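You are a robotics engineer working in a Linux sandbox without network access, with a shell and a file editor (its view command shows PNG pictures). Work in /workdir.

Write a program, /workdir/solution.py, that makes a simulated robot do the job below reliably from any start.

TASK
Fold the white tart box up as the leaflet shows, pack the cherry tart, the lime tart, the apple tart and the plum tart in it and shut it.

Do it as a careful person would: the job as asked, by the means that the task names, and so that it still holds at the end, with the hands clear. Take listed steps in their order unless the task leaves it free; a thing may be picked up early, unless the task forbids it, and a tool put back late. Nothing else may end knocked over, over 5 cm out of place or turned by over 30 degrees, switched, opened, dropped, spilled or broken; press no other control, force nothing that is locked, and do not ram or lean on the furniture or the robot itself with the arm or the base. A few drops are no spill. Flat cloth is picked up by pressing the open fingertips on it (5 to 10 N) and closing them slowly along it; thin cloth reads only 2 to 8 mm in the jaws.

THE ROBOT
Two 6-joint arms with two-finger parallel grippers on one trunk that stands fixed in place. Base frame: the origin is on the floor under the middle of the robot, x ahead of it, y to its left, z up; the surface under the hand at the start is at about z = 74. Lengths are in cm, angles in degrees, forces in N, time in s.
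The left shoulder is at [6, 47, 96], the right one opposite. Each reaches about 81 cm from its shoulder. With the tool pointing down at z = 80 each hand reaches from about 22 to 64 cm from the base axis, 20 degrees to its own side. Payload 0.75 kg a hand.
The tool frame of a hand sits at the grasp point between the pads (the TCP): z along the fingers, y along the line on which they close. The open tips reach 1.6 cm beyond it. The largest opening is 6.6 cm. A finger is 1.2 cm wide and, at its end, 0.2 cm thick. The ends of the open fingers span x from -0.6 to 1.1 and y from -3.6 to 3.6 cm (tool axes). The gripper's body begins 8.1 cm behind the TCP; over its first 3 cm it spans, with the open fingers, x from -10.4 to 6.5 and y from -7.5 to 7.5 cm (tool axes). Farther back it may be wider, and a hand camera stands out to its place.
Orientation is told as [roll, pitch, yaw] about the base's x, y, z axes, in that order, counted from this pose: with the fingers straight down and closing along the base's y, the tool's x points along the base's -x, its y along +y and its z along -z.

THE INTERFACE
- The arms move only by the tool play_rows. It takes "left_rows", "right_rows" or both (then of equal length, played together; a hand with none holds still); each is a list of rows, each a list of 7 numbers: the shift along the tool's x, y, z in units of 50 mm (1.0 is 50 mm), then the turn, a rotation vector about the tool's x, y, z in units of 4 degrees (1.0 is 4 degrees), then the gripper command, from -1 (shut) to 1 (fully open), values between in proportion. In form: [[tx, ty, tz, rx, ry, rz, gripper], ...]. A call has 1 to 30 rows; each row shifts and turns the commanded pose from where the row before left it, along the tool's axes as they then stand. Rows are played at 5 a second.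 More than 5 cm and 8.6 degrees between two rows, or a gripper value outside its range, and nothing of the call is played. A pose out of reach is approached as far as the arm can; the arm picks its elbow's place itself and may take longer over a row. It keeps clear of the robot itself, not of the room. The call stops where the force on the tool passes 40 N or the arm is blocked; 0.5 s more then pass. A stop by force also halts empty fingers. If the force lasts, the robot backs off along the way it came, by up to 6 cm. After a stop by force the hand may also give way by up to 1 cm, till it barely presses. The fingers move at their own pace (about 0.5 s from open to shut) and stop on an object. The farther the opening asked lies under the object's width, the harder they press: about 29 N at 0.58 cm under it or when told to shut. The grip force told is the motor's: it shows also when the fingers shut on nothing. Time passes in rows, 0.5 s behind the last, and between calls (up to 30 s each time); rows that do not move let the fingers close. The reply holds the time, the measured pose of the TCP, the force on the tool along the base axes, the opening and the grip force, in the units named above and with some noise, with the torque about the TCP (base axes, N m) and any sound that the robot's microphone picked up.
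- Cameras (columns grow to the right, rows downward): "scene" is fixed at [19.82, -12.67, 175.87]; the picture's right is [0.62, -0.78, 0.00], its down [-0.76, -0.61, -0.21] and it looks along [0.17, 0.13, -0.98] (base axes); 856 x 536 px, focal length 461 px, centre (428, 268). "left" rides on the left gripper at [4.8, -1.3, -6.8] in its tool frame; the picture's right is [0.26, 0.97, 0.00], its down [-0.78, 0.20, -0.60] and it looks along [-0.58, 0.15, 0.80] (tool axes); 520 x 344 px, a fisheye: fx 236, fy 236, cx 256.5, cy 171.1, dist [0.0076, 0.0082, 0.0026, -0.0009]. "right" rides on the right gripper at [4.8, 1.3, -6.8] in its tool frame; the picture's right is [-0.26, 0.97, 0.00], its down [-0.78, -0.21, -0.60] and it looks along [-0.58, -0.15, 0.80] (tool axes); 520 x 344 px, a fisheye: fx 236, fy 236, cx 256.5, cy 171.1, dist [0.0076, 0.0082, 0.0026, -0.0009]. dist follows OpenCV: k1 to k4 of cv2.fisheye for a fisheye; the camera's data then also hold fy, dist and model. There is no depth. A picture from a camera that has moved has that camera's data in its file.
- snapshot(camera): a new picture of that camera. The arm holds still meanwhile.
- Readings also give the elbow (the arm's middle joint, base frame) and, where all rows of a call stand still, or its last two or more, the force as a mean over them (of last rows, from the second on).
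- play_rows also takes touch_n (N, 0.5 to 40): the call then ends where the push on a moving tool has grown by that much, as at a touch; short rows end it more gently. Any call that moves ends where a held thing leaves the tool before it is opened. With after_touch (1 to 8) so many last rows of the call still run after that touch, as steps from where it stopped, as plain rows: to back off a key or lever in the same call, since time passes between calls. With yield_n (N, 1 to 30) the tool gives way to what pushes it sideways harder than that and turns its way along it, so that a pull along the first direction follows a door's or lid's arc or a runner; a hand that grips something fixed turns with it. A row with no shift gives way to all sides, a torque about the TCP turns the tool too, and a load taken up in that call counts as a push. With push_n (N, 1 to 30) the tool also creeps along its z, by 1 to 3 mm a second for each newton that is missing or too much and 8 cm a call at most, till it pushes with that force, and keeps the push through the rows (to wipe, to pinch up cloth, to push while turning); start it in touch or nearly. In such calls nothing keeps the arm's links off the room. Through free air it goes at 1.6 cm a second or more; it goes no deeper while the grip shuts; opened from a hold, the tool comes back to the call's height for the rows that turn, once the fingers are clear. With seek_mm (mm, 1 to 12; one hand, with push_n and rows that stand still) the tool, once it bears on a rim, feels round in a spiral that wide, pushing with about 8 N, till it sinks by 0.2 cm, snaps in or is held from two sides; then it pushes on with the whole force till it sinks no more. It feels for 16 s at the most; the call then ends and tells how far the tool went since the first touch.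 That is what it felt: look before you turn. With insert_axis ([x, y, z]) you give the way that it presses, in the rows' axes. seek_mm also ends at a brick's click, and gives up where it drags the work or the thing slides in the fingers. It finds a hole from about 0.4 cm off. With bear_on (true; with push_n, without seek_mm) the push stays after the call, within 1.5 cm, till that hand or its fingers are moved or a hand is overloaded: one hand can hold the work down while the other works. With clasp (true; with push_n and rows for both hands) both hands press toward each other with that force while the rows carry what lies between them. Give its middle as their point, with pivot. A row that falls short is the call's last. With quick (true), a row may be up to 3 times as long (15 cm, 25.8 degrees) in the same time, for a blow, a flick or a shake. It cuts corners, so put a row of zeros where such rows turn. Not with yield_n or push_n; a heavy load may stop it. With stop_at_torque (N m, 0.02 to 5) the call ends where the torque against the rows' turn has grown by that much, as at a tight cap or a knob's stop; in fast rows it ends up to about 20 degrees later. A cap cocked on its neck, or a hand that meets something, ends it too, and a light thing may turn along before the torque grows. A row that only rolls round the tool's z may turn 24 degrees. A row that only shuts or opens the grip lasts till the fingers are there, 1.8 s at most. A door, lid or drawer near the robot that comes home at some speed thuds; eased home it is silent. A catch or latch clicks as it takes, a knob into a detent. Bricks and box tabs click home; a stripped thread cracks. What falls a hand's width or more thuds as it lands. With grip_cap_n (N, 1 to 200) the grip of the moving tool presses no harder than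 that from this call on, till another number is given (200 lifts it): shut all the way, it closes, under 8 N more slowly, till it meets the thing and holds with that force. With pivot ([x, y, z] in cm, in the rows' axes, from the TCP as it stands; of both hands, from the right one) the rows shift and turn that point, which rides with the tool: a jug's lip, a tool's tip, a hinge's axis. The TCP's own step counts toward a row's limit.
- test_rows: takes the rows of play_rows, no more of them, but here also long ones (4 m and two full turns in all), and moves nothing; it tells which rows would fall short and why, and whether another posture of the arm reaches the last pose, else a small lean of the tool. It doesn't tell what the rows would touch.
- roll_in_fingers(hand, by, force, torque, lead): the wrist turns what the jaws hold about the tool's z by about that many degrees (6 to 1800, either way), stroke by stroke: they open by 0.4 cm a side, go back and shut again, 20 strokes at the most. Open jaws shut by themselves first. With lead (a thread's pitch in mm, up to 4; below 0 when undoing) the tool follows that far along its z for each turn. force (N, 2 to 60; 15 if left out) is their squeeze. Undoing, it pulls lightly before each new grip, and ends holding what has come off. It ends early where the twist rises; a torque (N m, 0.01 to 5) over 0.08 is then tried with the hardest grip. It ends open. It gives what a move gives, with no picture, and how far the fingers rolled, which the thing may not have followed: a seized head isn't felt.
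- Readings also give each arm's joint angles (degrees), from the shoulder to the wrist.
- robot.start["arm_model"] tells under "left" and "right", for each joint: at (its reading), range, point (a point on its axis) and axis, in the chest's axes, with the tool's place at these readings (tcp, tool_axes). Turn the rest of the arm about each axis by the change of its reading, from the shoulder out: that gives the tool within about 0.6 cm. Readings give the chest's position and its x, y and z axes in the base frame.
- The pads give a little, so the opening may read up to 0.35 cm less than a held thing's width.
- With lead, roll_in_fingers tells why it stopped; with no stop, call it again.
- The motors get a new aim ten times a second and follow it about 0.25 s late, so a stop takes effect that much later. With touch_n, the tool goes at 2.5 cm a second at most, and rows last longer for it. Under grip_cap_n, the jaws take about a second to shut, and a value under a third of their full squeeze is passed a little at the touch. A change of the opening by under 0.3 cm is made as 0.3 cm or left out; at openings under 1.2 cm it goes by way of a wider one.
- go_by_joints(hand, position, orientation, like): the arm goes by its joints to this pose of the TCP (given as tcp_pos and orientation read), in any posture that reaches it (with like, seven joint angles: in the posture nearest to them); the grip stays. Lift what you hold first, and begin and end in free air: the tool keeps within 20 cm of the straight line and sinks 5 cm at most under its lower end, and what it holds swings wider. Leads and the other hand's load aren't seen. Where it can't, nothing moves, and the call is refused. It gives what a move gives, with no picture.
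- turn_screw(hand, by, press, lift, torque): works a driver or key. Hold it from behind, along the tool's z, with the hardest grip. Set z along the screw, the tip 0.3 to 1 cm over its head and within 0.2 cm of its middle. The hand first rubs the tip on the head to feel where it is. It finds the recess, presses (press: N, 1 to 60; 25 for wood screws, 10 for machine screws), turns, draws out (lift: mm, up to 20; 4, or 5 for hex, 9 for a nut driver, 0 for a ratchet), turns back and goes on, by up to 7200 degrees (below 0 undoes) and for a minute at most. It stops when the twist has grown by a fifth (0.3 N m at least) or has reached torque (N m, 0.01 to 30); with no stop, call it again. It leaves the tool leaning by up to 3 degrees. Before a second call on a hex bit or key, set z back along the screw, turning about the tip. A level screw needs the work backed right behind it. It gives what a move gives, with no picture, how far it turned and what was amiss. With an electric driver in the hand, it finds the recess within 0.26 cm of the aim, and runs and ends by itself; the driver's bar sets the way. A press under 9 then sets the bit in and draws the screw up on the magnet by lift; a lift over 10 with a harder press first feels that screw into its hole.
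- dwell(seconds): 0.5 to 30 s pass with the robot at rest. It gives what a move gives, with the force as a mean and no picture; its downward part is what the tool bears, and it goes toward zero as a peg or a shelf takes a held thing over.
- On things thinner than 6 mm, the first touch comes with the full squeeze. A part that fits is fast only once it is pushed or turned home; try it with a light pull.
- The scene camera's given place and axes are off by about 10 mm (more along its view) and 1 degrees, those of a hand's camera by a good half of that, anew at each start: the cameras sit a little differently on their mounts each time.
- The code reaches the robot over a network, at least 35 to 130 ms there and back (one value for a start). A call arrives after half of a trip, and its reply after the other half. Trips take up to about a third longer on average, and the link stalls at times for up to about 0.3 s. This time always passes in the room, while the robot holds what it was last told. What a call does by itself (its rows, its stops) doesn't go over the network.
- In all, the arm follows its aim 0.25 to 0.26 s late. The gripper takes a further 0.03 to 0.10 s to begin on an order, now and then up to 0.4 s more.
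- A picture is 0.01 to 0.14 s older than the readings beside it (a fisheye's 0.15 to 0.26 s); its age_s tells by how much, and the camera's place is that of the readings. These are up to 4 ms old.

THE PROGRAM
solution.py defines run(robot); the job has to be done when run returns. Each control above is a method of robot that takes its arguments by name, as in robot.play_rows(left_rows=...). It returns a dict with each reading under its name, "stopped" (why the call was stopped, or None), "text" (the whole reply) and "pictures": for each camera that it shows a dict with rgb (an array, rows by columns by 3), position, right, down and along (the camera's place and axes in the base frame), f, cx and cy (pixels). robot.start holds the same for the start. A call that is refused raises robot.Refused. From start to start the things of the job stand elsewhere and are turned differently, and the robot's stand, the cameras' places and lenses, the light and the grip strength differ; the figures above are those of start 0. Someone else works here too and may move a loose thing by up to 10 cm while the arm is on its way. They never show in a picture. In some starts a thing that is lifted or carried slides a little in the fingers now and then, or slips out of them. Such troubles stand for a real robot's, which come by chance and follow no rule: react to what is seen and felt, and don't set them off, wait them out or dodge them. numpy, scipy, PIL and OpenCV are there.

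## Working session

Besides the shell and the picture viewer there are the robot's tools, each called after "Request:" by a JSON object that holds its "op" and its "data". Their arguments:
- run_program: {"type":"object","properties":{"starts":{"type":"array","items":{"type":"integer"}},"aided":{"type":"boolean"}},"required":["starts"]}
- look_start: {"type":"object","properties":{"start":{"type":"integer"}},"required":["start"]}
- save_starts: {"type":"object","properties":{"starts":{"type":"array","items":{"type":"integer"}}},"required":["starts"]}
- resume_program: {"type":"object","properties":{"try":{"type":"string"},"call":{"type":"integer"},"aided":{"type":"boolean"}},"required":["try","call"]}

Start 0 reads:
clock: 0.0
left_tcp_pos: [39.94, 22.18, 99.23]
left_orientation: [0.7, 1.0, -0.1]
left_wrist_force: [0.1, 0.1, 0.6]
left_torque: [-0.01, -0.01, -0.02]
left_width: 6.59
left_finger_force: 0.0
left_joint angles: [36.2, 13.6, 0.0, 85.2, 0.0, 82.5, 36.0]
left_elbow: [16.4, 39.4, 123.8]
right_tcp_pos: [34.36, -7.49, 98.9]
right_orientation: [-1.0, 0.8, 0.4]
right_wrist_force: [0.4, -0.4, 0.3]
right_torque: [-0.02, 0.02, 0.0]
right_width: 6.59
right_finger_force: 0.0
right_joint angles: [54.3, 27.5, 0.0, 64.4, 0.1, 89.4, 53.9]
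right_elbow: [17.19, -31.49, 119.91]
chest position: [0.02, 0.0, 95.99]
chest axes: [[1.0, 0.0, 0.0], [0.0, 1.0, 0.0], [0.0, 0.0, 1.0]]
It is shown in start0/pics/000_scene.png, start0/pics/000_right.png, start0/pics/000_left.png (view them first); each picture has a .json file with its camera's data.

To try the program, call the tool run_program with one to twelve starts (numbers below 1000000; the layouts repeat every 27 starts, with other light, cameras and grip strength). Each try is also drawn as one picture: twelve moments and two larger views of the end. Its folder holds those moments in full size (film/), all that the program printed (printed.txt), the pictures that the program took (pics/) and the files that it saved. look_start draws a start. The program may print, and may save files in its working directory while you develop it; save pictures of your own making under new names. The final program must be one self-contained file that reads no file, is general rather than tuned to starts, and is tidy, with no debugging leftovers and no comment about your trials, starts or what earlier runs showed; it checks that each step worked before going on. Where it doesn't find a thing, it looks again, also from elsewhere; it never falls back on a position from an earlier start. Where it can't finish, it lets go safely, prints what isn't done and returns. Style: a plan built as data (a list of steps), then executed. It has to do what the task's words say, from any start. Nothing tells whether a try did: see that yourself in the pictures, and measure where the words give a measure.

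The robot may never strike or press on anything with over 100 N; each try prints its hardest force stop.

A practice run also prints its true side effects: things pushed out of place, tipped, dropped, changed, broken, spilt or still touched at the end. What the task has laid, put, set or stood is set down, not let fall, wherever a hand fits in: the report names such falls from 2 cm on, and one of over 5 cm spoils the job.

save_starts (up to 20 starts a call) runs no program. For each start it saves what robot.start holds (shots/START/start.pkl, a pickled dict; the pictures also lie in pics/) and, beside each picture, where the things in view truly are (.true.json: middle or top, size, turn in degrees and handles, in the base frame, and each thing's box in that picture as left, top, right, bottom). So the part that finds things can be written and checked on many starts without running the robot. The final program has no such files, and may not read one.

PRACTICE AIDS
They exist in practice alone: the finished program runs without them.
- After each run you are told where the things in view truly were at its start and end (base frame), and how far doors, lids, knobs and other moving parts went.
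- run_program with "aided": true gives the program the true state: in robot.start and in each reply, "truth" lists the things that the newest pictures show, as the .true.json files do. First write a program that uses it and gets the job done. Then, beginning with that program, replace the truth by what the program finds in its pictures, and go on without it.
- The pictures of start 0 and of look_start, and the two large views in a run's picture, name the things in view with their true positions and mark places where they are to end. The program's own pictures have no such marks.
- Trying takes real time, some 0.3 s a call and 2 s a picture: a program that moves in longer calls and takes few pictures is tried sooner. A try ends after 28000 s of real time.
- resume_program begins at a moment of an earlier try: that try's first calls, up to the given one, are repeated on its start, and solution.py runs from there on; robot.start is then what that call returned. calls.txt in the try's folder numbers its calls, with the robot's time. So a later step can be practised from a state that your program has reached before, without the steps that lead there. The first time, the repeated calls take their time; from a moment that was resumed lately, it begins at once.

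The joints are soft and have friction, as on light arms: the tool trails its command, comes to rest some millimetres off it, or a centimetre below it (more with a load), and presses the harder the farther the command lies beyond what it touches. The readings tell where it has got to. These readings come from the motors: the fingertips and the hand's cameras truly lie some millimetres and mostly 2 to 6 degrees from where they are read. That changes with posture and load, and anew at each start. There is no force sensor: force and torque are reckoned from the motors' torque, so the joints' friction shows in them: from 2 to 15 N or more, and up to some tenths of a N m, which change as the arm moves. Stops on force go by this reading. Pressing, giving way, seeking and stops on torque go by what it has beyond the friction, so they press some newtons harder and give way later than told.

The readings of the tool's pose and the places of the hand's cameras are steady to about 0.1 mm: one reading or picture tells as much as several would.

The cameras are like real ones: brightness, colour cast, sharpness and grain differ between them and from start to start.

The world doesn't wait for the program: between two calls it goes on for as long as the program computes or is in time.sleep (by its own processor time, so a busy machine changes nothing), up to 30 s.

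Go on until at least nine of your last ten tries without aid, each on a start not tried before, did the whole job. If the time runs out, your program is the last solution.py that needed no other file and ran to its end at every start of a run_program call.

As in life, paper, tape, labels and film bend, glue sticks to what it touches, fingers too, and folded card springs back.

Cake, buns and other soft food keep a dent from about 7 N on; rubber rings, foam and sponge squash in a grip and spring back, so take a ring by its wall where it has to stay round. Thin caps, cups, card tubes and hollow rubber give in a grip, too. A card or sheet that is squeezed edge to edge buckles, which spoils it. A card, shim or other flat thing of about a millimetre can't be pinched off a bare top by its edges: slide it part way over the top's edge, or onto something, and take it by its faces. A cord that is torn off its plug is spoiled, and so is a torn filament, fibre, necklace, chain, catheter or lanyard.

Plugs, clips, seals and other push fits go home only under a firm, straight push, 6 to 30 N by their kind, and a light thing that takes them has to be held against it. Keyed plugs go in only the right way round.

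```bash
cd /workdir; ls -laR . | head -50; cat start0/pics/*.json; nproc; free -g; python3 -c "import numpy, scipy, cv2, PIL; print(numpy.__version__, scipy.__version__, cv2.__version__, PIL.__version__)"; python3 --version
```

```text
.:
total 16
drwxr-xr-x  4 agent agent 4096 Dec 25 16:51 .
drwxr-xr-x 22 root  root  4096 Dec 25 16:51 ..
drwxr-xr-x  2 agent agent 4096 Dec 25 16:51 pics
drwxr-xr-x  3 agent agent 4096 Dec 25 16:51 start0

./pics:
total 8
drwxr-xr-x 2 agent agent 4096 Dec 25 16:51 .
drwxr-xr-x 4 agent agent 4096 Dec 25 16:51 ..

./start0:
total 12
drwxr-xr-x 3 agent agent 4096 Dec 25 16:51 .
drwxr-xr-x 4 agent agent 4096 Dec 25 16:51 ..
drwxr-xr-x 2 agent agent 4096 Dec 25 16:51 pics

./start0/pics:
total 1360
drwxr-xr-x 2 agent agent   4096 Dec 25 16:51 .
drwxr-xr-x 3 agent agent   4096 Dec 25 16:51 ..
-rw-r--r-- 1 agent agent    270 Jan  1  1970 000_left.json
-rw-r--r-- 1 agent agent 272497 Jan  1  1970 000_left.png
-rw-r--r-- 1 agent agent    274 Jan  1  1970 000_right.json
-rw-r--r-- 1 agent agent 273168 Jan  1  1970 000_right.png
-rw-r--r-- 1 agent agent    195 Jan  1  1970 000_scene.json
-rw-r--r-- 1 agent agent 819337 Jan  1  1970 000_scene.png
{"position": [35.32, 20.79, 106.05], "right": [-0.2542, 0.967, 0.0155], "down": [0.7864, 0.1973, 0.5853], "along": [0.5629, 0.161, -0.8106], "f": 236.0, "cx": 256.5, "cy": 171.1, "fy": 236.0, "dist": [0.0076, 0.0082, 0.0026, -0.0009], "model": "fisheye", "age_s": 0.207}{"position": [29.78, -6.19, 105.62], "right": [0.2486, 0.9684, -0.0213], "down": [0.7856, -0.1887, 0.5893], "along": [0.5666, -0.1632, -0.8077], "f": 236.0, "cx": 256.5, "cy": 171.1, "fy": 236.0, "dist": [0.0076, 0.0082, 0.0026, -0.0009], "model": "fisheye", "age_s": 0.232}{"position": [19.82, -12.67, 175.87], "right": [0.6246, -0.781, 0.0], "down":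 [-0.7631, -0.6103, -0.2127], "along": [0.1661, 0.1328, -0.9771], "f": 460.8, "cx": 428.0, "cy": 268.0, "age_s": 0.06}2
               total        used        free      shared  buff/cache   available
Mem:               3           0           3           0           0           3
Swap:              0           0           0
2.3.5 1.16.1 4.12.0 12.3.0
Python 3.13.15
```

View /workdir/start0/pics/000_scene.png

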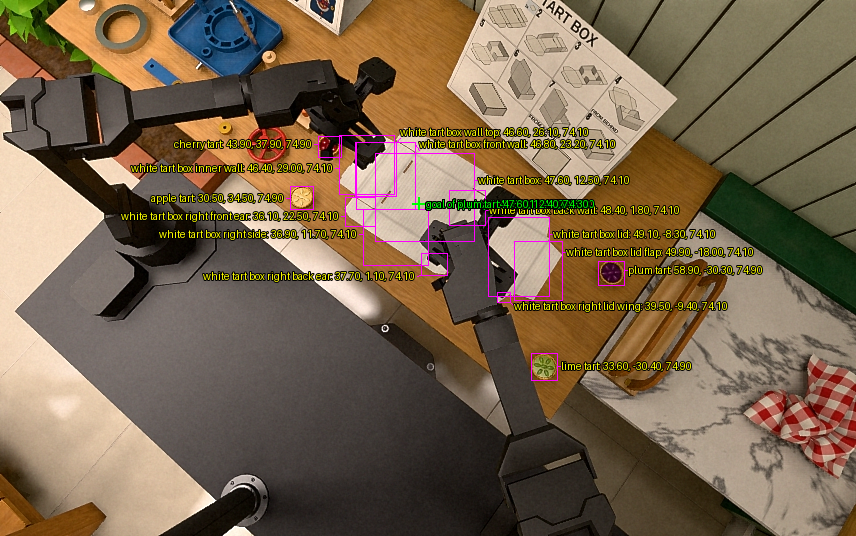

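View /workdir/start0/pics/000_right.png

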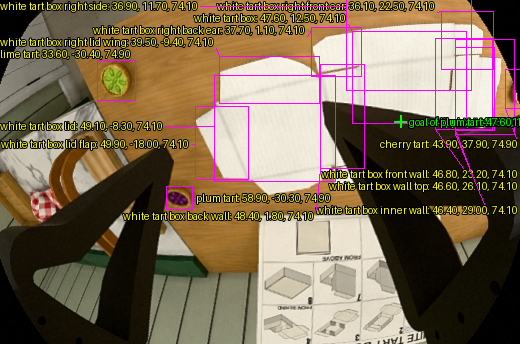

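View /workdir/start0/pics/000_left.png

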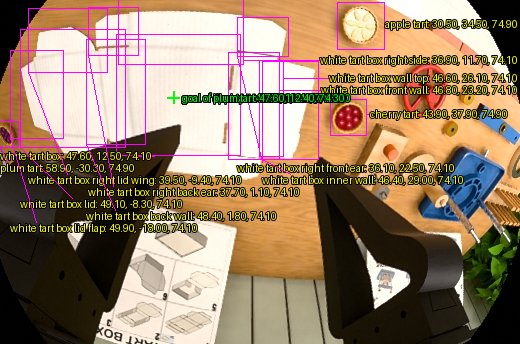

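Request:
{"op": "save_starts", "data": {"starts": [0,1,2,3,4,5,6,7,8,9,10,11,12,13]}}

```text
shots/0: start.pkl, pics/000_scene.true.json, pics/000_right.true.json, pics/000_left.true.json
shots/1: start.pkl, pics/000_scene.true.json, pics/000_right.true.json, pics/000_left.true.json
shots/2: start.pkl, pics/000_scene.true.json, pics/000_right.true.json, pics/000_left.true.json
shots/3: start.pkl, pics/000_scene.true.json, pics/000_right.true.json, pics/000_left.true.json
shots/4: start.pkl, pics/000_scene.true.json, pics/000_right.true.json, pics/000_left.true.json
shots/5: start.pkl, pics/000_scene.true.json, pics/000_right.true.json, pics/000_left.true.json
shots/6: start.pkl, pics/000_scene.true.json, pics/000_right.true.json, pics/000_left.true.json
shots/7: start.pkl, pics/000_scene.true.json, pics/000_right.true.json, pics/000_left.true.json
shots/8: start.pkl, pics/000_scene.true.json, pics/000_right.true.json, pics/000_left.true.json
shots/9: start.pkl, pics/000_scene.true.json, pics/000_right.true.json, pics/000_left.true.json
shots/10: start.pkl, pics/000_scene.true.json, pics/000_right.true.json, pics/000_left.true.json
shots/11: start.pkl, pics/000_scene.true.json, pics/000_right.true.json, pics/000_left.true.json
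shots/12: start.pkl, pics/000_scene.true.json, pics/000_right.true.json, pics/000_left.true.json
shots/13: start.pkl, pics/000_scene.true.json, pics/000_right.true.json, pics/000_left.true.json
```

Request:
{"op": "save_starts", "data": {"starts": [14,15,16,17,18,19,20,21,22,23,24,25,26]}}

```text
shots/14: start.pkl, pics/000_scene.true.json, pics/000_right.true.json, pics/000_left.true.json
shots/15: start.pkl, pics/000_scene.true.json, pics/000_right.true.json, pics/000_left.true.json
shots/16: start.pkl, pics/000_scene.true.json, pics/000_right.true.json, pics/000_left.true.json
shots/17: start.pkl, pics/000_scene.true.json, pics/000_right.true.json, pics/000_left.true.json
shots/18: start.pkl, pics/000_scene.true.json, pics/000_right.true.json, pics/000_left.true.json
shots/19: start.pkl, pics/000_scene.true.json, pics/000_right.true.json, pics/000_left.true.json
shots/20: start.pkl, pics/000_scene.true.json, pics/000_right.true.json, pics/000_left.true.json
shots/21: start.pkl, pics/000_scene.true.json, pics/000_right.true.json, pics/000_left.true.json
shots/22: start.pkl, pics/000_scene.true.json, pics/000_right.true.json, pics/000_left.true.json
shots/23: start.pkl, pics/000_scene.true.json, pics/000_right.true.json, pics/000_left.true.json
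shots/24: start.pkl, pics/000_scene.true.json, pics/000_right.true.json, pics/000_left.true.json
shots/25: start.pkl, pics/000_scene.true.json, pics/000_right.true.json, pics/000_left.true.json
shots/26: start.pkl, pics/000_scene.true.json, pics/000_right.true.json, pics/000_left.true.json
```

```bash
cd /workdir; ls -R shots/0; cat shots/0/pics/000_scene.true.json; echo; python3 -c "
import pickle
d=pickle.load(open('shots/0/start.pkl','rb'))
for k,v in d.items():
    if k=='pictures':
        for c,p in v.items():
            print(c,{a:(b if a!='rgb' else b.shape) for a,b in p.items()})
    else: print(k,':',v)
"
```

```text
shots/0:
pics
start.pkl

shots/0/pics:
000_left.json
000_left.png
000_left.true.json
000_right.json
000_right.png
000_right.true.json
000_scene.json
000_scene.png
000_scene.true.json
{"time_s": 0.0, "things": [{"name": "white tart box", "centre": [47.6, 12.5, 74.1], "size": [16.3, 16.3, 0.3], "yaw": -176.0, "tilt": 0, "foot_top_z": [74.0, 74.3], "box": [375, 153, 474, 241]}, {"name": "cherry tart", "centre": [43.9, 37.9, 74.9], "size": [5.3, 5.3, 1.8], "yaw": -152.0, "tilt": 0, "foot_top_z": [74.0, 75.8], "box": [318, 136, 341, 157]}, {"name": "white tart box inside", "top": [47.6, 12.4, 74.3], "size": [13.6, 12.6], "yaw": -176.0}, {"name": "lime tart", "centre": [33.6, -30.4, 74.9], "size": [5.3, 5.3, 1.8], "yaw": -63.0, "tilt": 0, "foot_top_z": [74.0, 75.8], "box": [531, 353, 557, 380]}, {"name": "apple tart", "centre": [30.5, 34.5, 74.9], "size": [5.3, 5.3, 1.8], "yaw": -79.0, "tilt": 0, "foot_top_z": [74.0, 75.8], "box": [290, 186, 313, 209]}, {"name": "plum tart", "centre": [58.9, -30.3, 74.9], "size": [5.3, 5.3, 1.8], "yaw": -46.0, "tilt": 0, "foot_top_z": [74.0, 75.8], "box": [598, 261, 624, 285]}, {"name": "white tart box right lid wing",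 "centre": [39.5, -9.4, 74.1], "handles": [[38.1, -10.7, 74.1]], "moves": "turns", "axis": [-0.07, 1.0, 0.0], "pivot": [41.5, -8.9, 74.1], "now": 0.0, "shut_open": [90.0, 0.0], "box": [497, 292, 510, 302]}, {"name": "white tart box right front ear", "centre": [36.1, 22.5, 74.1], "handles": [[36.4, 24.8, 74.1]], "moves": "turns", "axis": [1.0, 0.07, 0.0], "pivot": [36.3, 19.5, 74.1], "now": -0.0, "shut_open": [90.0, 0.0], "box": [345, 197, 375, 226]}, {"name": "white tart box front wall", "centre": [46.8, 23.2, 74.1], "moves": "turns", "axis": [1.0, 0.07, 0.0], "pivot": [47.0, 20.7, 74.1], "now": -0.0, "shut_open": [90.0, 0.0], "box": [356, 142, 415, 209]}, {"name": "white tart box wall top", "centre": [46.6, 26.1, 74.1], "moves": "turns", "axis": [1.0, 0.07, 0.0], "pivot": [46.6, 25.8, 74.1], "now": -0.0, "shut_open": [90.0, 0.0], "box": [355, 142, 396, 196]}, {"name": "white tart box right back ear", "centre": [37.7, 1.1, 74.1], "handles": [[38.3, -1.1, 74.1]], "moves": "turns", "axis": [-1.0, -0.07, 0.0], "pivot": [37.4, 3.9, 74.1], "now": 0.0, "shut_open": [90.0, 0.0], "box": [421, 253, 447, 275]}, {"name": "white tart box inner wall", "centre": [46.4, 29.0, 74.1], "handles": [[46.2, 30.7, 74.1]], "moves": "turns", "axis": [1.0, 0.07, 0.0], "pivot": [46.5, 26.4, 74.1], "now": -0.0, "shut_open": [90.0, 0.0], "box": [339, 135, 394, 194]}, {"name": "white tart box right side", "centre": [36.9, 11.7, 74.1], "moves": "turns", "axis": [-0.07, 1.0, 0.0], "pivot": [39.5, 11.9, 74.1], "now": -0.0, "shut_open": [90.0, 0.0], "box": [363, 209, 428, 265]}, {"name": "white tart box lid", "centre": [49.1, -8.3, 74.1], "moves": "turns", "axis": [-1.0, -0.07, 0.0], "pivot": [48.6, -0.7, 74.1], "now": 0.0, "shut_open": [90.0, 0.0], "box": [488, 217, 549, 296]}, {"name": "white tart box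 back wall", "centre": [48.4, 1.8, 74.1], "moves": "turns", "axis": [-1.0, -0.07, 0.0], "pivot": [48.2, 4.4, 74.1], "now": -0.0, "shut_open": [90.0, 0.0], "box": [449, 190, 485, 225]}, {"name": "white tart box lid flap", "centre": [49.9, -18.0, 74.1], "handles": [[50.0, -19.4, 74.1]], "moves": "turns", "axis": [-1.0, -0.07, 0.0], "pivot": [49.7, -15.9, 74.1], "now": 0.0, "shut_open": [90.0, 0.0], "box": [514, 241, 562, 300]}]}
stopped : None
text : clock: 0.0
left_tcp_pos: [39.94, 22.18, 99.23]
left_orientation: [0.7, 1.0, -0.1]
left_wrist_force: [0.1, 0.1, 0.6]
left_torque: [-0.01, -0.01, -0.02]
left_width: 6.59
left_finger_force: 0.0
left_joint angles: [36.2, 13.6, 0.0, 85.2, 0.0, 82.5, 36.0]
left_elbow: [16.4, 39.4, 123.8]
right_tcp_pos: [34.36, -7.49, 98.9]
right_orientation: [-1.0, 0.8, 0.4]
right_wrist_force: [0.4, -0.4, 0.3]
right_torque: [-0.02, 0.02, 0.0]
right_width: 6.59
right_finger_force: 0.0
right_joint angles: [54.3, 27.5, 0.0, 64.4, 0.1, 89.4, 53.9]
right_elbow: [17.19, -31.49, 119.91]
chest position: [0.02, 0.0, 95.99]
chest axes: [[1.0, 0.0, 0.0], [0.0, 1.0, 0.0], [0.0, 0.0, 1.0]]
clock : 0.0
left_tcp_pos : [39.94, 22.18, 99.23]
left_orientation : [0.7, 1.0, -0.1]
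left_wrist_force : [0.1, 0.1, 0.6]
left_torque : [-0.01, -0.01, -0.02]
left_width : 6.59
left_finger_force : 0.0
left_joint angles : [36.2, 13.6, 0.0, 85.2, 0.0, 82.5, 36.0]
left_elbow : [16.4, 39.4, 123.8]
right_tcp_pos : [34.36, -7.49, 98.9]
right_orientation : [-1.0, 0.8, 0.4]
right_wrist_force : [0.4, -0.4, 0.3]
right_torque : [-0.02, 0.02, 0.0]
right_width : 6.59
right_finger_force : 0.0
right_joint angles : [54.3, 27.5, 0.0, 64.4, 0.1, 89.4, 53.9]
right_elbow : [17.19, -31.49, 119.91]
chest position : [0.02, 0.0, 95.99]
chest axes : [[1.0, 0.0, 0.0], [0.0, 1.0, 0.0], [0.0, 0.0, 1.0]]
scene {'position': array([ 19.82, -12.67, 175.87]), 'right': array([ 0.6246, -0.781 ,  0.    ]), 'down': array([-0.7631, -0.6103, -0.2127]), 'along': array([ 0.1661,  0.1328, -0.9771]), 'f': 460.8, 'cx': 428.0, 'cy': 268.0, 'age_s': 0.06, 'rgb': (536, 856, 3)}
right {'position': array([ 29.78,  -6.19, 105.62]), 'right': array([ 0.2486,  0.9684, -0.0213]), 'down': array([ 0.7856, -0.1887,  0.5893]), 'along': array([ 0.5666, -0.1632, -0.8077]), 'f': 236.0, 'cx': 256.5, 'cy': 171.1, 'fy': 236.0, 'dist': array([ 0.0076,  0.0082,  0.0026, -0.0009]), 'model': 'fisheye', 'age_s': 0.232, 'rgb': (344, 520, 3)}
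left {'position': array([ 35.32,  20.79, 106.05]), 'right': array([-0.2542,  0.967 ,  0.0155]), 'down': array([0.7864, 0.1973, 0.5853]), 'along': array([ 0.5629,  0.161 , -0.8106]), 'f': 236.0, 'cx': 256.5, 'cy': 171.1, 'fy': 236.0, 'dist': array([ 0.0076,  0.0082,  0.0026, -0.0009]), 'model': 'fisheye', 'age_s': 0.207, 'rgb': (344, 520, 3)}
arm_model : {'left': {'at': [36.16, 13.56, 0.0, 85.21, 0.04, 82.51, 35.98], 'range': [[-175.0, 175.0], [-104.0, 70.0], [0.0, 0.0], [2.0, 178.0], [-175.0, 175.0], [-105.0, 126.0], [-175.0, 175.0]], 'point': [[6.0, 47.0, -4.8], [6.0, 47.0, 0.0], [6.0, 47.0, 0.0], [16.35, 39.43, 27.77], [32.31, 27.77, 24.72], [40.29, 21.94, 23.2], [40.1, 22.07, 12.72]], 'axis': [[0.0, 0.0, -1.0], [0.59, 0.8074, 0.0], [0.0, 0.0, 0.0], [0.59, 0.8074, 0.0], [-0.798, 0.5831, 0.1524], [0.5899, 0.8074, -0.0007], [0.0184, -0.0126, 0.9998]], 'slides': [False, False, False, False, False, False, False], 'tcp': [39.93, 22.19, 3.23], 'tool_axes': [[-0.9998, 0.0021, 0.0177], [0.0023, 0.9999, 0.0126], [-0.0176, 0.0126, -0.9998]]}, 'right': {'at': [54.29, 27.47, 0.0, 64.44, 0.11, 89.39, 53.86], 'range': [[-175.0, 175.0], [-104.0, 70.0], [0.0, 0.0], [2.0, 178.0], [-175.0, 175.0], [-105.0, 126.0], [-175.0, 175.0]], 'point': [[6.0, -47.0, -4.8], [6.0, -47.0, 0.0], [6.0, -47.0, 0.0], [17.16, -31.47, 23.87], [28.83, -15.24, 23.21], [34.66, -7.13, 22.87], [34.5, -7.31, 12.4]], 'axis': [[0.0, 0.0, 1.0], [-0.812, 0.5836, 0.0], [0.0, 0.0, 0.0], [-0.812, 0.5836, 0.0], [0.5833, 0.8116, -0.0332], [-0.812, 0.5837, 0.002], [-0.0148, -0.0172, -0.9997]], 'slides': [False, False, False, False, False, False, False], 'tcp': [34.37, -7.47, 2.91], 'tool_axes': [[-0.9999, -0.0067, 0.0141], [-0.0069, 0.9998, -0.0171], [-0.014, -0.0172, -0.9998]]}}
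```

```bash
cd /workdir; python3 -c "
from PIL import Image
im=Image.open('shots/0/pics/000_scene.png'); im.crop((420,0,700,200)).resize((1400,1000),Image.LANCZOS).save('/tmp/a.png')
W=Image.new('RGB',(856*2,536*3))
for i in range(6):
    W.paste(Image.open(f'shots/{i}/pics/000_scene.png'),((i%2)*856,(i//2)*536))
W.save('/tmp/b.png')
"
```

```text
(no output)
```

View /tmp/a.png

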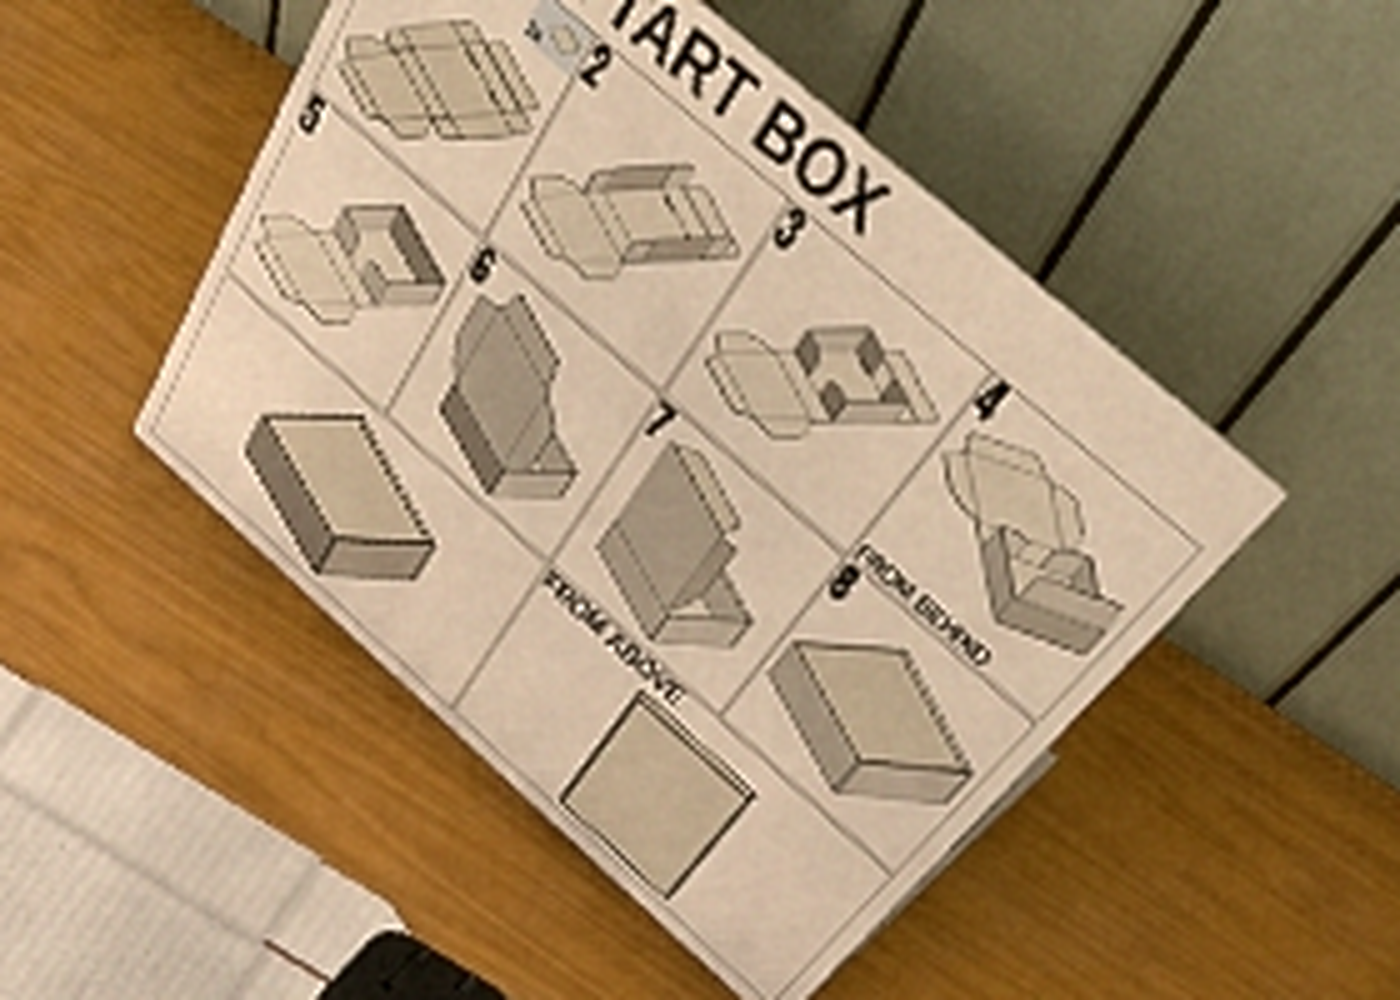

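View /tmp/b.png

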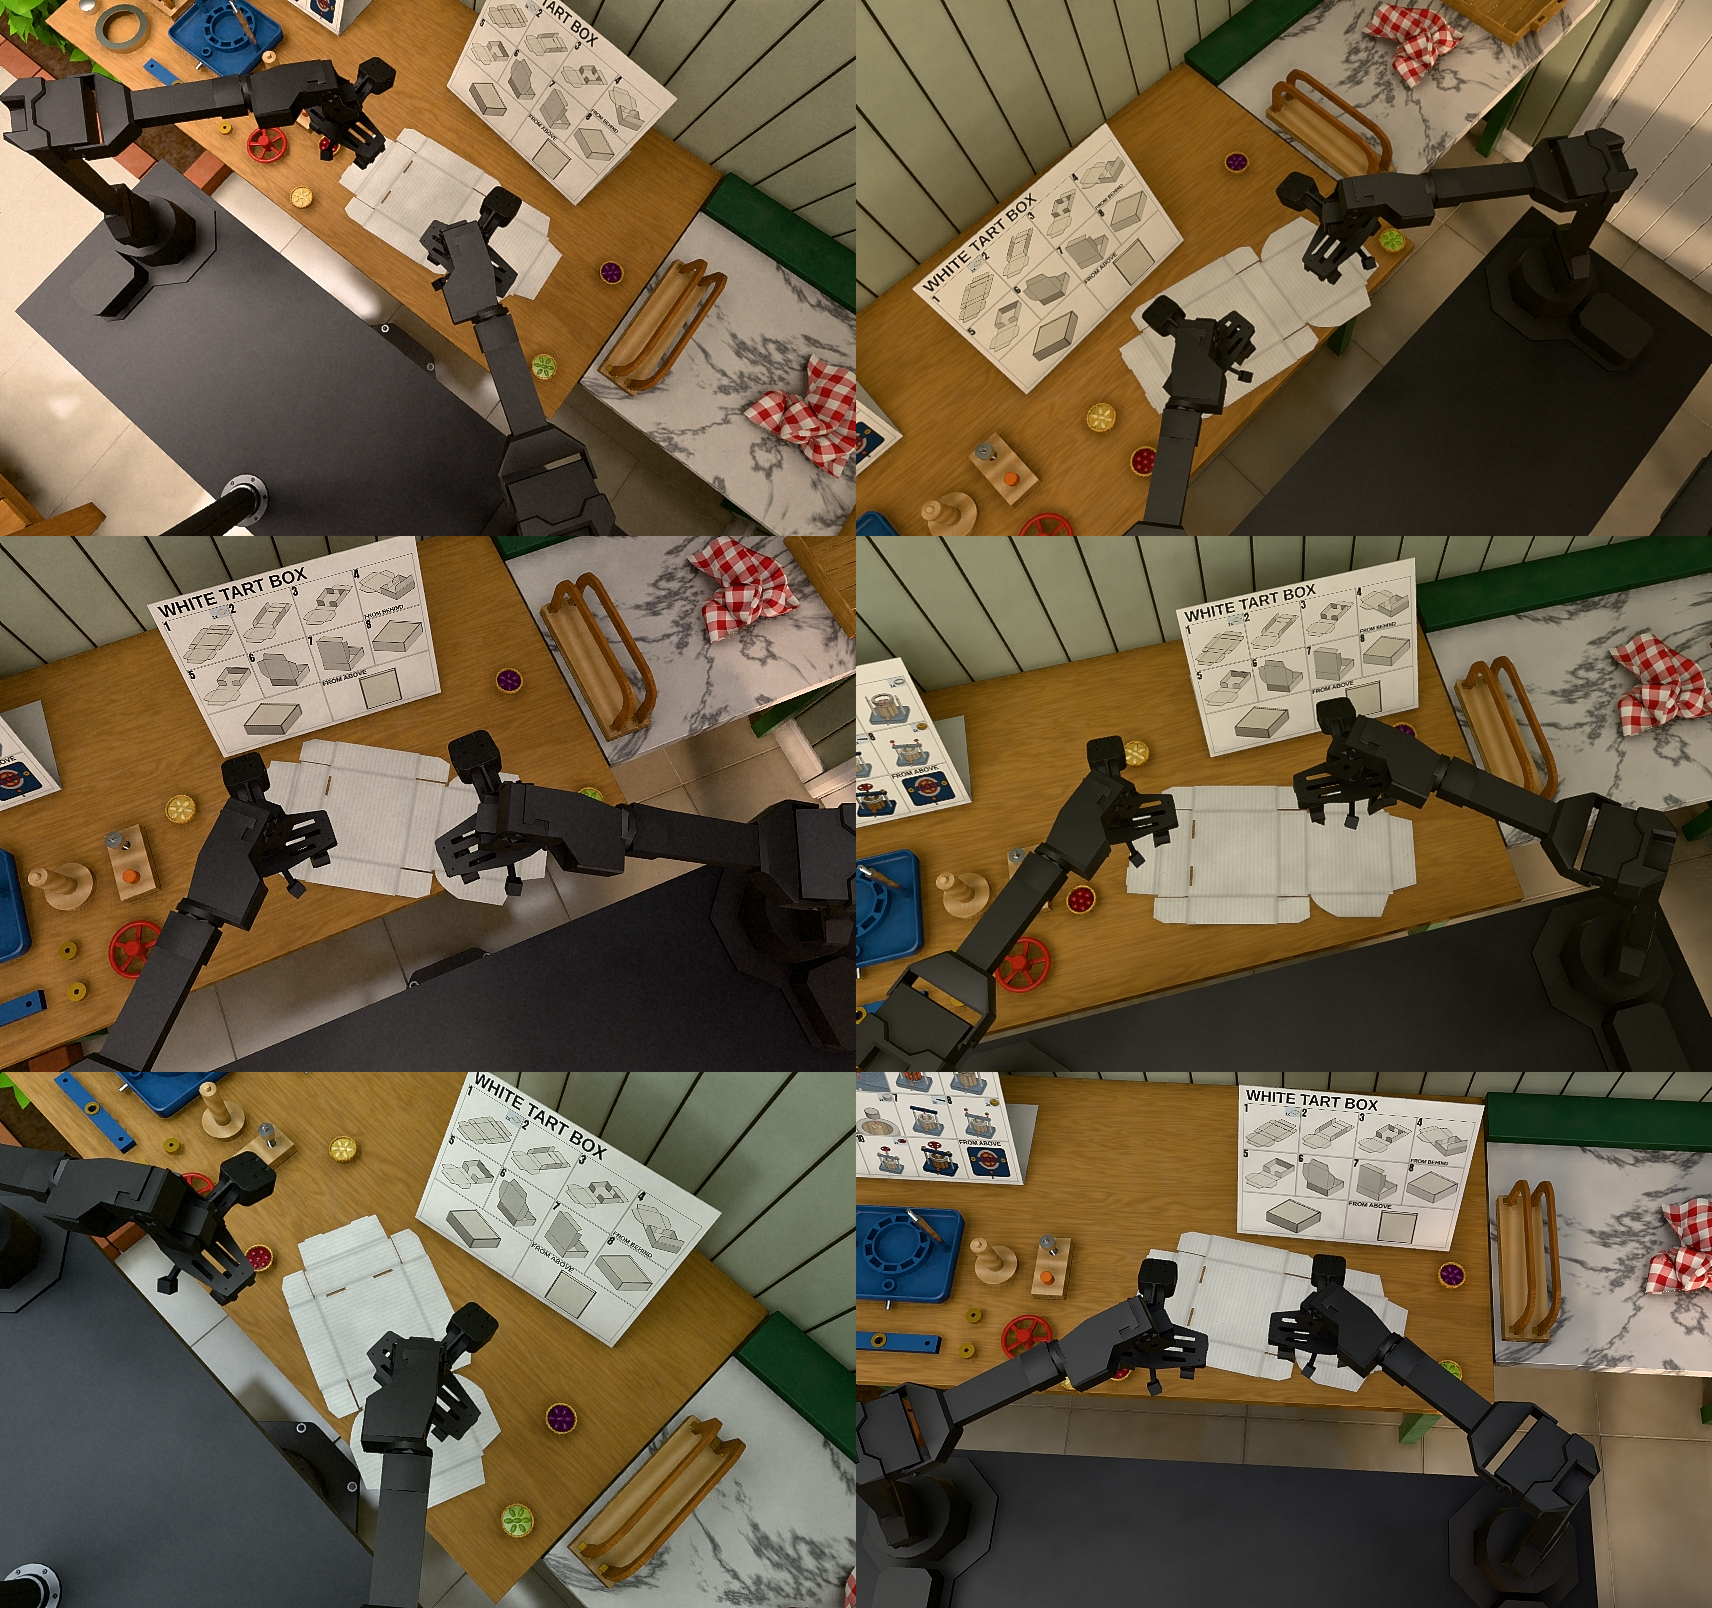

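```bash
cd /workdir; python3 -c "
import json,pickle,numpy as np
for i in range(27):
    T={}
    for c in ['scene','left','right']:
        for t in json.load(open(f'shots/{i}/pics/000_{c}.true.json'))['things']: T[t['name']]=t
    d=pickle.load(open(f'shots/{i}/start.pkl','rb'))
    b=T['white tart box']
    print(i,b['centre'],b['size'],b['yaw'],'|',*[ (n[:2],T[n+' tart']['centre'][:2] if n+' tart' in T else None) for n in ['cherry','lime','apple','plum']], T['plum tart']['size'] if 'plum tart' in T else None, d['chest position'], d['arm_model']['left']['point'][1])
names=set()
for i in range(27):
    for c in ['scene','left','right']:
        for t in json.load(open(f'shots/{i}/pics/000_{c}.true.json'))['things']: names.add(t['name'])
print(names)
"
```

```text
0 [47.6, 12.5, 74.1] [16.3, 16.3, 0.3] -176.0 | ('ch', [43.9, 37.9]) ('li', [33.6, -30.4]) ('ap', [30.5, 34.5]) ('pl', [58.9, -30.3]) [5.3, 5.3, 1.8] [0.02, 0.0, 95.99] [6.0, 47.0, 0.0]
1 [46.0, -3.2, 74.1] [16.3, 16.3, 0.3] 167.0 | ('ch', [38.0, 24.3]) ('li', [34.4, -39.6]) ('ap', [49.5, 24.5]) ('pl', [70.4, -31.1]) [5.3, 5.3, 1.8] [0.02, -0.01, 96.0] [6.0, 47.0, 0.0]
2 [48.3, 7.0, 74.1] [16.3, 16.3, 0.3] 149.0 | ('ch', [48.7, 32.5]) ('li', [35.6, -31.1]) ('ap', [61.1, 36.8]) ('pl', [62.8, -27.5]) [5.3, 5.3, 1.8] [-0.0, 0.02, 95.99] [6.0, 47.0, 0.0]
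3 [41.6, 5.5, 74.1] [16.3, 16.3, 0.3] 166.0 | ('ch', [39.0, 33.4]) ('li', [47.4, -30.0]) ('ap', [65.1, 19.4]) ('pl', [56.6, -31.3]) [5.3, 5.3, 1.8] [0.0, -0.0, 96.0] [6.0, 47.0, 0.0]
4 [43.7, -1.0, 74.1] [16.3, 16.3, 0.3] 159.0 | ('ch', [36.4, 21.4]) ('li', [37.1, -41.4]) ('ap', [61.9, 27.5]) ('pl', [54.0, -35.3]) [5.3, 5.3, 1.8] [-0.01, -0.01, 95.98] [6.0, 47.0, 0.0]
5 [49.7, 1.5, 74.1] [16.3, 16.3, 0.3] 170.0 | ('ch', [35.5, 21.9]) ('li', [37.5, -39.1]) ('ap', [33.4, 29.9]) ('pl', [57.5, -40.2]) [5.3, 5.3, 1.8] [0.0, 0.0, 95.99] [6.0, 47.0, 0.0]
6 [46.8, 1.8, 74.1] [16.3, 16.3, 0.3] -162.0 | ('ch', [46.7, 30.9]) ('li', [39.4, -31.4]) ('ap', [62.5, 28.4]) ('pl', [69.8, -25.7]) [5.3, 5.3, 1.8] [0.0, 0.02, 96.02] [6.0, 47.0, 0.0]
7 [49.1, 1.5, 74.1] [16.3, 16.3, 0.3] 171.0 | ('ch', [37.7, 22.0]) ('li', [40.4, -37.6]) ('ap', [57.6, 30.4]) ('pl', [59.3, -31.4]) [5.3, 5.3, 1.8] [0.01, -0.0, 96.0] [6.0, 47.0, 0.0]
8 [51.2, 0.2, 74.1] [16.3, 16.3, 0.3] 175.0 | ('ch', [36.0, 28.2]) ('li', [65.6, -33.4]) ('ap', [47.0, 25.3]) ('pl', [38.6, -37.9]) [5.3, 5.3, 1.8] [0.01, 0.0, 96.02] [6.0, 47.0, 0.0]
9 [42.2, 9.3, 74.1] [16.3, 16.3, 0.3] 153.0 | ('ch', [38.5, 33.3]) ('li', [36.6, -36.9]) ('ap', [49.7, 30.9]) ('pl', [64.0, -34.5]) [5.3, 5.3, 1.8] [-0.0, 0.01, 96.01] [6.0, 47.0, 0.0]
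10 [39.6, -1.8, 74.1] [16.3, 16.3, 0.3] -154.0 | ('ch', [32.8, 33.5]) ('li', [35.7, -34.5]) ('ap', [44.4, 29.8]) ('pl', [55.6, -37.2]) [5.3, 5.3, 1.8] [0.01, -0.0, 96.0] [6.0, 47.0, 0.0]
11 [47.1, -0.4, 74.1] [16.3, 16.3, 0.3] -166.0 | ('ch', [39.6, 27.2]) ('li', [37.4, -30.0]) ('ap', [65.7, 15.0]) ('pl', [58.5, -39.4]) [5.3, 5.3, 1.8] [0.01, 0.01, 96.01] [6.0, 47.0, 0.0]
12 [44.6, 2.4, 74.1] [16.3, 16.3, 0.3] 151.0 | ('ch', [31.3, 29.3]) ('li', [45.2, -34.4]) ('ap', [68.1, 19.1]) ('pl', [54.6, -35.2]) [5.3, 5.3, 1.8] [0.0, 0.01, 95.99] [6.0, 47.0, 0.0]
13 [38.8, 4.7, 74.1] [16.3, 16.3, 0.3] 166.0 | ('ch', [36.0, 32.2]) ('li', [40.4, -31.6]) ('ap', [67.8, 19.0]) ('pl', [50.7, -27.3]) [5.3, 5.3, 1.8] [-0.0, 0.01, 95.99] [6.0, 47.0, 0.0]
14 [47.7, 9.1, 74.1] [16.3, 16.3, 0.3] -176.0 | ('ch', [39.0, 33.4]) ('li', [47.6, -30.4]) ('ap', [66.6, 24.1]) ('pl', [57.6, -34.2]) [5.3, 5.3, 1.8] [-0.0, -0.0, 96.0] [6.0, 47.0, 0.0]
15 [49.7, -3.7, 74.1] [16.3, 16.3, 0.3] 6.0 | ('ch', [39.1, 33.6]) ('li', [40.8, -38.2]) ('ap', [67.8, 30.1]) ('pl', [53.4, -34.6]) [5.3, 5.3, 1.8] [-0.0, -0.01, 96.0] [6.0, 47.0, 0.0]
16 [48.7, 0.1, 74.1] [16.3, 16.3, 0.3] -170.0 | ('ch', [42.4, 27.7]) ('li', [43.8, -39.7]) ('ap', [60.5, 24.3]) ('pl', [54.1, -40.0]) [5.3, 5.3, 1.8] [-0.0, 0.01, 95.99] [6.0, 47.0, 0.0]
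17 [44.5, 0.0, 74.1] [16.3, 16.3, 0.3] 155.0 | ('ch', [48.8, 28.7]) ('li', [54.1, -28.2]) ('ap', [65.3, 17.1]) ('pl', [65.5, -23.4]) [5.3, 5.3, 1.8] [0.0, 0.01, 95.98] [6.0, 47.0, 0.0]
18 [44.9, 2.3, 74.1] [16.3, 16.3, 0.3] -164.0 | ('ch', [31.9, 28.4]) ('li', [37.8, -41.7]) ('ap', [48.3, 27.5]) ('pl', [35.7, -33.5]) [5.3, 5.3, 1.8] [0.0, -0.02, 95.98] [6.0, 47.0, 0.0]
19 [46.2, 0.7, 74.1] [16.3, 16.3, 0.3] 179.0 | ('ch', [32.0, 30.9]) ('li', [30.0, -32.7]) ('ap', [50.0, 27.5]) ('pl', [62.6, -31.4]) [5.3, 5.3, 1.8] [-0.01, 0.02, 95.99] [6.0, 47.0, 0.0]
20 [49.4, 2.0, 74.1] [16.3, 16.3, 0.3] -169.0 | ('ch', [42.7, 28.0]) ('li', [42.7, -32.8]) ('ap', [53.8, 28.4]) ('pl', [63.2, -37.6]) [5.3, 5.3, 1.8] [0.01, -0.01, 96.02] [6.0, 47.0, 0.0]
21 [46.6, 4.0, 74.1] [16.3, 16.3, 0.3] 151.0 | ('ch', [38.6, 31.7]) ('li', [44.7, -29.5]) ('ap', [54.4, 30.4]) ('pl', [71.9, -29.2]) [5.3, 5.3, 1.8] [-0.0, 0.01, 96.01] [6.0, 47.0, 0.0]
22 [46.3, 5.7, 74.1] [16.3, 16.3, 0.3] 170.0 | ('ch', [41.0, 32.1]) ('li', [35.1, -39.2]) ('ap', [66.5, 24.3]) ('pl', [37.0, -30.1]) [5.3, 5.3, 1.8] [0.03, -0.0, 96.0] [6.0, 47.0, 0.0]
23 [48.2, -0.8, 74.1] [16.3, 16.3, 0.3] -165.0 | ('ch', [47.8, 33.0]) ('li', [43.2, -35.4]) ('ap', [63.9, 29.5]) ('pl', [70.0, -32.9]) [5.3, 5.3, 1.8] [0.0, 0.01, 96.0] [6.0, 47.0, 0.0]
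24 [39.7, 4.5, 74.1] [16.3, 16.3, 0.3] -155.0 | ('ch', [34.2, 31.8]) ('li', [38.3, -34.2]) ('ap', [58.3, 23.2]) ('pl', [50.5, -33.8]) [5.3, 5.3, 1.8] [0.01, -0.0, 95.98] [6.0, 47.0, 0.0]
25 [42.2, -8.0, 74.1] [16.3, 16.3, 0.3] -148.0 | ('ch', [36.2, 24.1]) ('li', [34.6, -35.3]) ('ap', [57.0, 22.7]) ('pl', [51.3, -39.9]) [5.3, 5.3, 1.8] [-0.01, 0.02, 95.98] [6.0, 47.0, 0.0]
26 [41.9, -0.5, 74.1] [16.3, 16.3, 0.3] 158.0 | ('ch', [40.4, 25.7]) ('li', [38.1, -38.6]) ('ap', [48.7, 24.2]) ('pl', [47.0, -37.2]) [5.3, 5.3, 1.8] [0.0, 0.0, 96.02] [6.0, 47.0, 0.0]
{'apple tart', 'lime tart', 'white tart box inner wall', 'white tart box left front ear', 'plum tart', 'white tart box right lid wing', 'hand wheel', 'white tart box left back ear', 'white tart box wall top', 'drain bung', 'white tart box front wall', 'cherry tart', 'white tart box left side', 'white tart box back wall', 'press spindle', 'white tart box lid flap', 'white tart box right side', 'white tart box right front ear', 'white tart box left lid wing', 'white tart box right back ear', 'white tart box lid', 'white tart box inside', 'white tart box'}
```

```bash
cd /workdir; python3 -c "
import json,pickle,numpy as np
for i in [0,3,4,7]:
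    T={}
    for c in ['scene','left','right']:
        for t in json.load(open(f'shots/{i}/pics/000_{c}.true.json'))['things']: T[t['name']]=t
    b=T['white tart box']; c=np.array(b['centre']); a=np.radians(b['yaw']+180)
    R=np.array([[np.cos(a),-np.sin(a),0],[np.sin(a),np.cos(a),0],[0,0,1]])
    print(i,b)
    for n,t in T.items():
        if 'pivot' in t:
            print('  ',n[15:],'c',np.round(R.T@(np.array(t['centre'])-c),2),'piv',np.round(R.T@(np.array(t['pivot'])-c),2),'ax',np.round(R.T@np.array(t['axis']),2),'h',[np.round(R.T@(np.array(h)-c),2) for h in t.get('handles',[])], t['now'],t['shut_open'])
"
```

```text
0 {'name': 'white tart box', 'centre': [47.6, 12.5, 74.1], 'size': [16.3, 16.3, 0.3], 'yaw': -176.0, 'tilt': 0, 'foot_top_z': [74.0, 74.3], 'box': [352, 31, 466, 123]}
   right lid wing c [ -9.61 -21.28   0.  ] piv [ -7.58 -20.92   0.  ] ax [-0.  1.  0.] h [array([-11.1 , -22.48,   0.  ])] 0.0 [90.0, 0.0]
   right front ear c [-10.77  10.78   0.  ] piv [-10.78   7.77   0.  ] ax [1. 0. 0.] h [array([-10.31,  13.05,   0.  ])] -0.0 [90.0, 0.0]
   front wall c [-0.05 10.73  0.  ] piv [-0.03  8.22  0.  ] ax [1. 0. 0.] h [] -0.0 [90.0, 0.0]
   wall top c [-0.05 13.64  0.  ] piv [-0.07 13.34  0.  ] ax [1. 0. 0.] h [] -0.0 [90.0, 0.0]
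   right back ear c [-10.67 -10.68   0.  ] piv [-10.78  -7.87   0.  ] ax [-1. -0.  0.] h [array([-10.23, -12.92,   0.  ])] 0.0 [90.0, 0.0]
   inner wall c [-0.05 16.54  0.  ] piv [-0.13 13.94  0.  ] ax [1. 0. 0.] h [array([-0.13, 18.25,  0.  ])] -0.0 [90.0, 0.0]
   right side c [-10.73  -0.05   0.  ] piv [-8.12 -0.03  0.  ] ax [-0.  1.  0.] h [] -0.0 [90.0, 0.0]
   lid c [  0.05 -20.85   0.  ] piv [  0.08 -13.24   0.  ] ax [-1. -0.  0.] h [] 0.0 [90.0, 0.0]
   back wall c [  0.05 -10.73   0.  ] piv [ 0.03 -8.12  0.  ] ax [-1. -0.  0.] h [] -0.0 [90.0, 0.0]
   lid flap c [  0.17 -30.59   0.  ] piv [  0.11 -28.48   0.  ] ax [-1. -0.  0.] h [array([  0.17, -31.99,   0.  ])] 0.0 [90.0, 0.0]
3 {'name': 'white tart box', 'centre': [41.6, 5.5, 74.1], 'size': [16.3, 16.3, 0.3], 'yaw': 166.0, 'tilt': 0, 'foot_top_z': [74.0, 74.3], 'box': [308, 32, 419, 137]}
   right front ear c [-10.71  10.73   0.  ] piv [-10.81   7.82   0.  ] ax [1. 0. 0.] h [array([-10.35,  12.98,   0.  ])] -0.0 [90.0, 0.0]
   wall top c [-0.09 13.58  0.  ] piv [-0.02 13.29  0.  ] ax [1. 0. 0.] h [] -0.0 [90.0, 0.0]
   front wall c [-0.09 10.7   0.  ] piv [-0.07  8.12  0.  ] ax [1. 0. 0.] h [] -0.0 [90.0, 0.0]
   inner wall c [-0.09 16.47  0.  ] piv [-0.06 13.9   0.  ] ax [1. 0. 0.] h [array([-0.11, 18.21,  0.  ])] -0.0 [90.0, 0.0]
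   lid c [ -0.04 -20.93   0.  ] piv [  0.02 -13.29   0.  ] ax [-1. -0.  0.] h [] 0.0 [90.0, 0.0]
   right side c [-1.072e+01  1.000e-02  0.000e+00] piv [-8.15  0.03  0.  ] ax [-0.  1.  0.] h [] -0.0 [90.0, 0.0]
   right lid wing c [ -9.64 -21.26   0.  ] piv [ -7.65 -20.97   0.  ] ax [-0.  1.  0.] h [array([-11.2 , -22.48,   0.  ])] 0.0 [90.0, 0.0]
   back wall c [-1.000e-02 -1.072e+01  0.000e+00] piv [-0.03 -8.15  0.  ] ax [-1. -0.  0.] h [] -0.0 [90.0, 0.0]
   right back ear c [-10.73 -10.71   0.  ] piv [-10.82  -7.85   0.  ] ax [-1. -0.  0.] h [array([-10.29, -12.87,   0.  ])] 0.0 [90.0, 0.0]
   lid flap c [ 3.000e-02 -3.071e+01  0.000e+00] piv [ 1.000e-02 -2.855e+01  0.000e+00] ax [-1. -0.  0.] h [array([  0.05, -32.04,   0.  ])] 0.0 [90.0, 0.0]
4 {'name': 'white tart box', 'centre': [43.7, -1.0, 74.1], 'size': [16.3, 16.3, 0.3], 'yaw': 159.0, 'tilt': 0, 'foot_top_z': [74.0, 74.3], 'box': [330, 21, 473, 159]}
   lid c [  0.12 -20.95   0.  ] piv [  0.06 -13.26   0.  ] ax [-1.   -0.01  0.  ] h [] 0.0 [90.0, 0.0]
   left lid wing c [  9.75 -21.21   0.  ] piv [  7.8  -20.89   0.  ] ax [ 0.01 -1.    0.  ] h [array([ 11.29, -22.44,   0.  ])] 0.0 [90.0, 0.0]
   lid flap c [  0.11 -30.7    0.  ] piv [  0.14 -28.55   0.  ] ax [-1.   -0.01  0.  ] h [array([  0.11, -32.09,   0.  ])] 0.0 [90.0, 0.0]
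   back wall c [  0.04 -10.7    0.  ] piv [ 0.02 -8.13  0.  ] ax [-1.   -0.01  0.  ] h [] -0.0 [90.0, 0.0]
   right lid wing c [ -9.58 -21.35   0.  ] piv [ -7.57 -21.01   0.  ] ax [-0.01  1.    0.  ] h [array([-11.09, -22.46,   0.  ])] 0.0 [90.0, 0.0]
   left back ear c [ 10.73 -10.66   0.  ] piv [10.79 -7.75  0.  ] ax [-1.   -0.01  0.  ] h [array([  9.76, -12.86,   0.  ])] 0.0 [90.0, 0.0]
   right back ear c [-10.66 -10.73   0.  ] piv [-10.7   -7.85   0.  ] ax [-1.   -0.01  0.  ] h [array([-10.25, -12.93,   0.  ])] 0.0 [90.0, 0.0]
   left side c [10.7   0.04  0.  ] piv [8.13 0.02 0.  ] ax [ 0.01 -1.    0.  ] h [] -0.0 [90.0, 0.0]
   right side c [-10.7   -0.04   0.  ] piv [-8.13 -0.02  0.  ] ax [-0.01  1.    0.  ] h [] -0.0 [90.0, 0.0]
   right front ear c [-10.73  10.66   0.  ] piv [-10.79   7.75   0.  ] ax [1.   0.01 0.  ] h [array([-10.33,  12.96,   0.  ])] -0.0 [90.0, 0.0]
7 {'name': 'white tart box', 'centre': [49.1, 1.5, 74.1], 'size': [16.3, 16.3, 0.3], 'yaw': 171.0, 'tilt': 0, 'foot_top_z': [74.0, 74.3], 'box': [321, 85, 412, 169]}
   right front ear c [-10.8   10.64   0.  ] piv [-10.84   7.7    0.  ] ax [1.   0.01 0.  ] h [array([-10.45,  12.92,   0.  ])] -0.0 [90.0, 0.0]
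   right side c [-10.72  -0.08   0.  ] piv [-8.19 -0.08  0.  ] ax [-0.01  1.    0.  ] h [] -0.0 [90.0, 0.0]
   right lid wing c [ -9.48 -21.35   0.  ] piv [ -7.6  -21.05   0.  ] ax [-0.01  1.    0.  ] h [array([-11.02, -22.5 ,   0.  ])] 0.0 [90.0, 0.0]
   front wall c [-0.08 10.72  0.  ] piv [-0.08  8.19  0.  ] ax [1.   0.01 0.  ] h [] -0.0 [90.0, 0.0]
   wall top c [-0.14 13.65  0.  ] piv [-0.17 13.24  0.  ] ax [1.   0.01 0.  ] h [] -0.0 [90.0, 0.0]
   right back ear c [-10.64 -10.8    0.  ] piv [-10.7   -7.87   0.  ] ax [-1.   -0.01  0.  ] h [array([-10.2 , -12.95,   0.  ])] 0.0 [90.0, 0.0]
   inner wall c [-0.18 16.47  0.  ] piv [-0.18 13.94  0.  ] ax [1.   0.01 0.  ] h [array([-0.15, 18.2 ,  0.  ])] -0.0 [90.0, 0.0]
   lid c [  0.18 -20.93   0.  ] piv [  0.07 -13.25   0.  ] ax [-1.   -0.01  0.  ] h [] 0.0 [90.0, 0.0]
   lid flap c [  0.2  -30.65   0.  ] piv [  0.16 -28.53   0.  ] ax [-1.   -0.01  0.  ] h [array([  0.22, -32.06,   0.  ])] 0.0 [90.0, 0.0]
   back wall c [  0.08 -10.72   0.  ] piv [ 0.08 -8.19  0.  ] ax [-1.   -0.01  0.  ] h [] -0.0 [90.0, 0.0]
```

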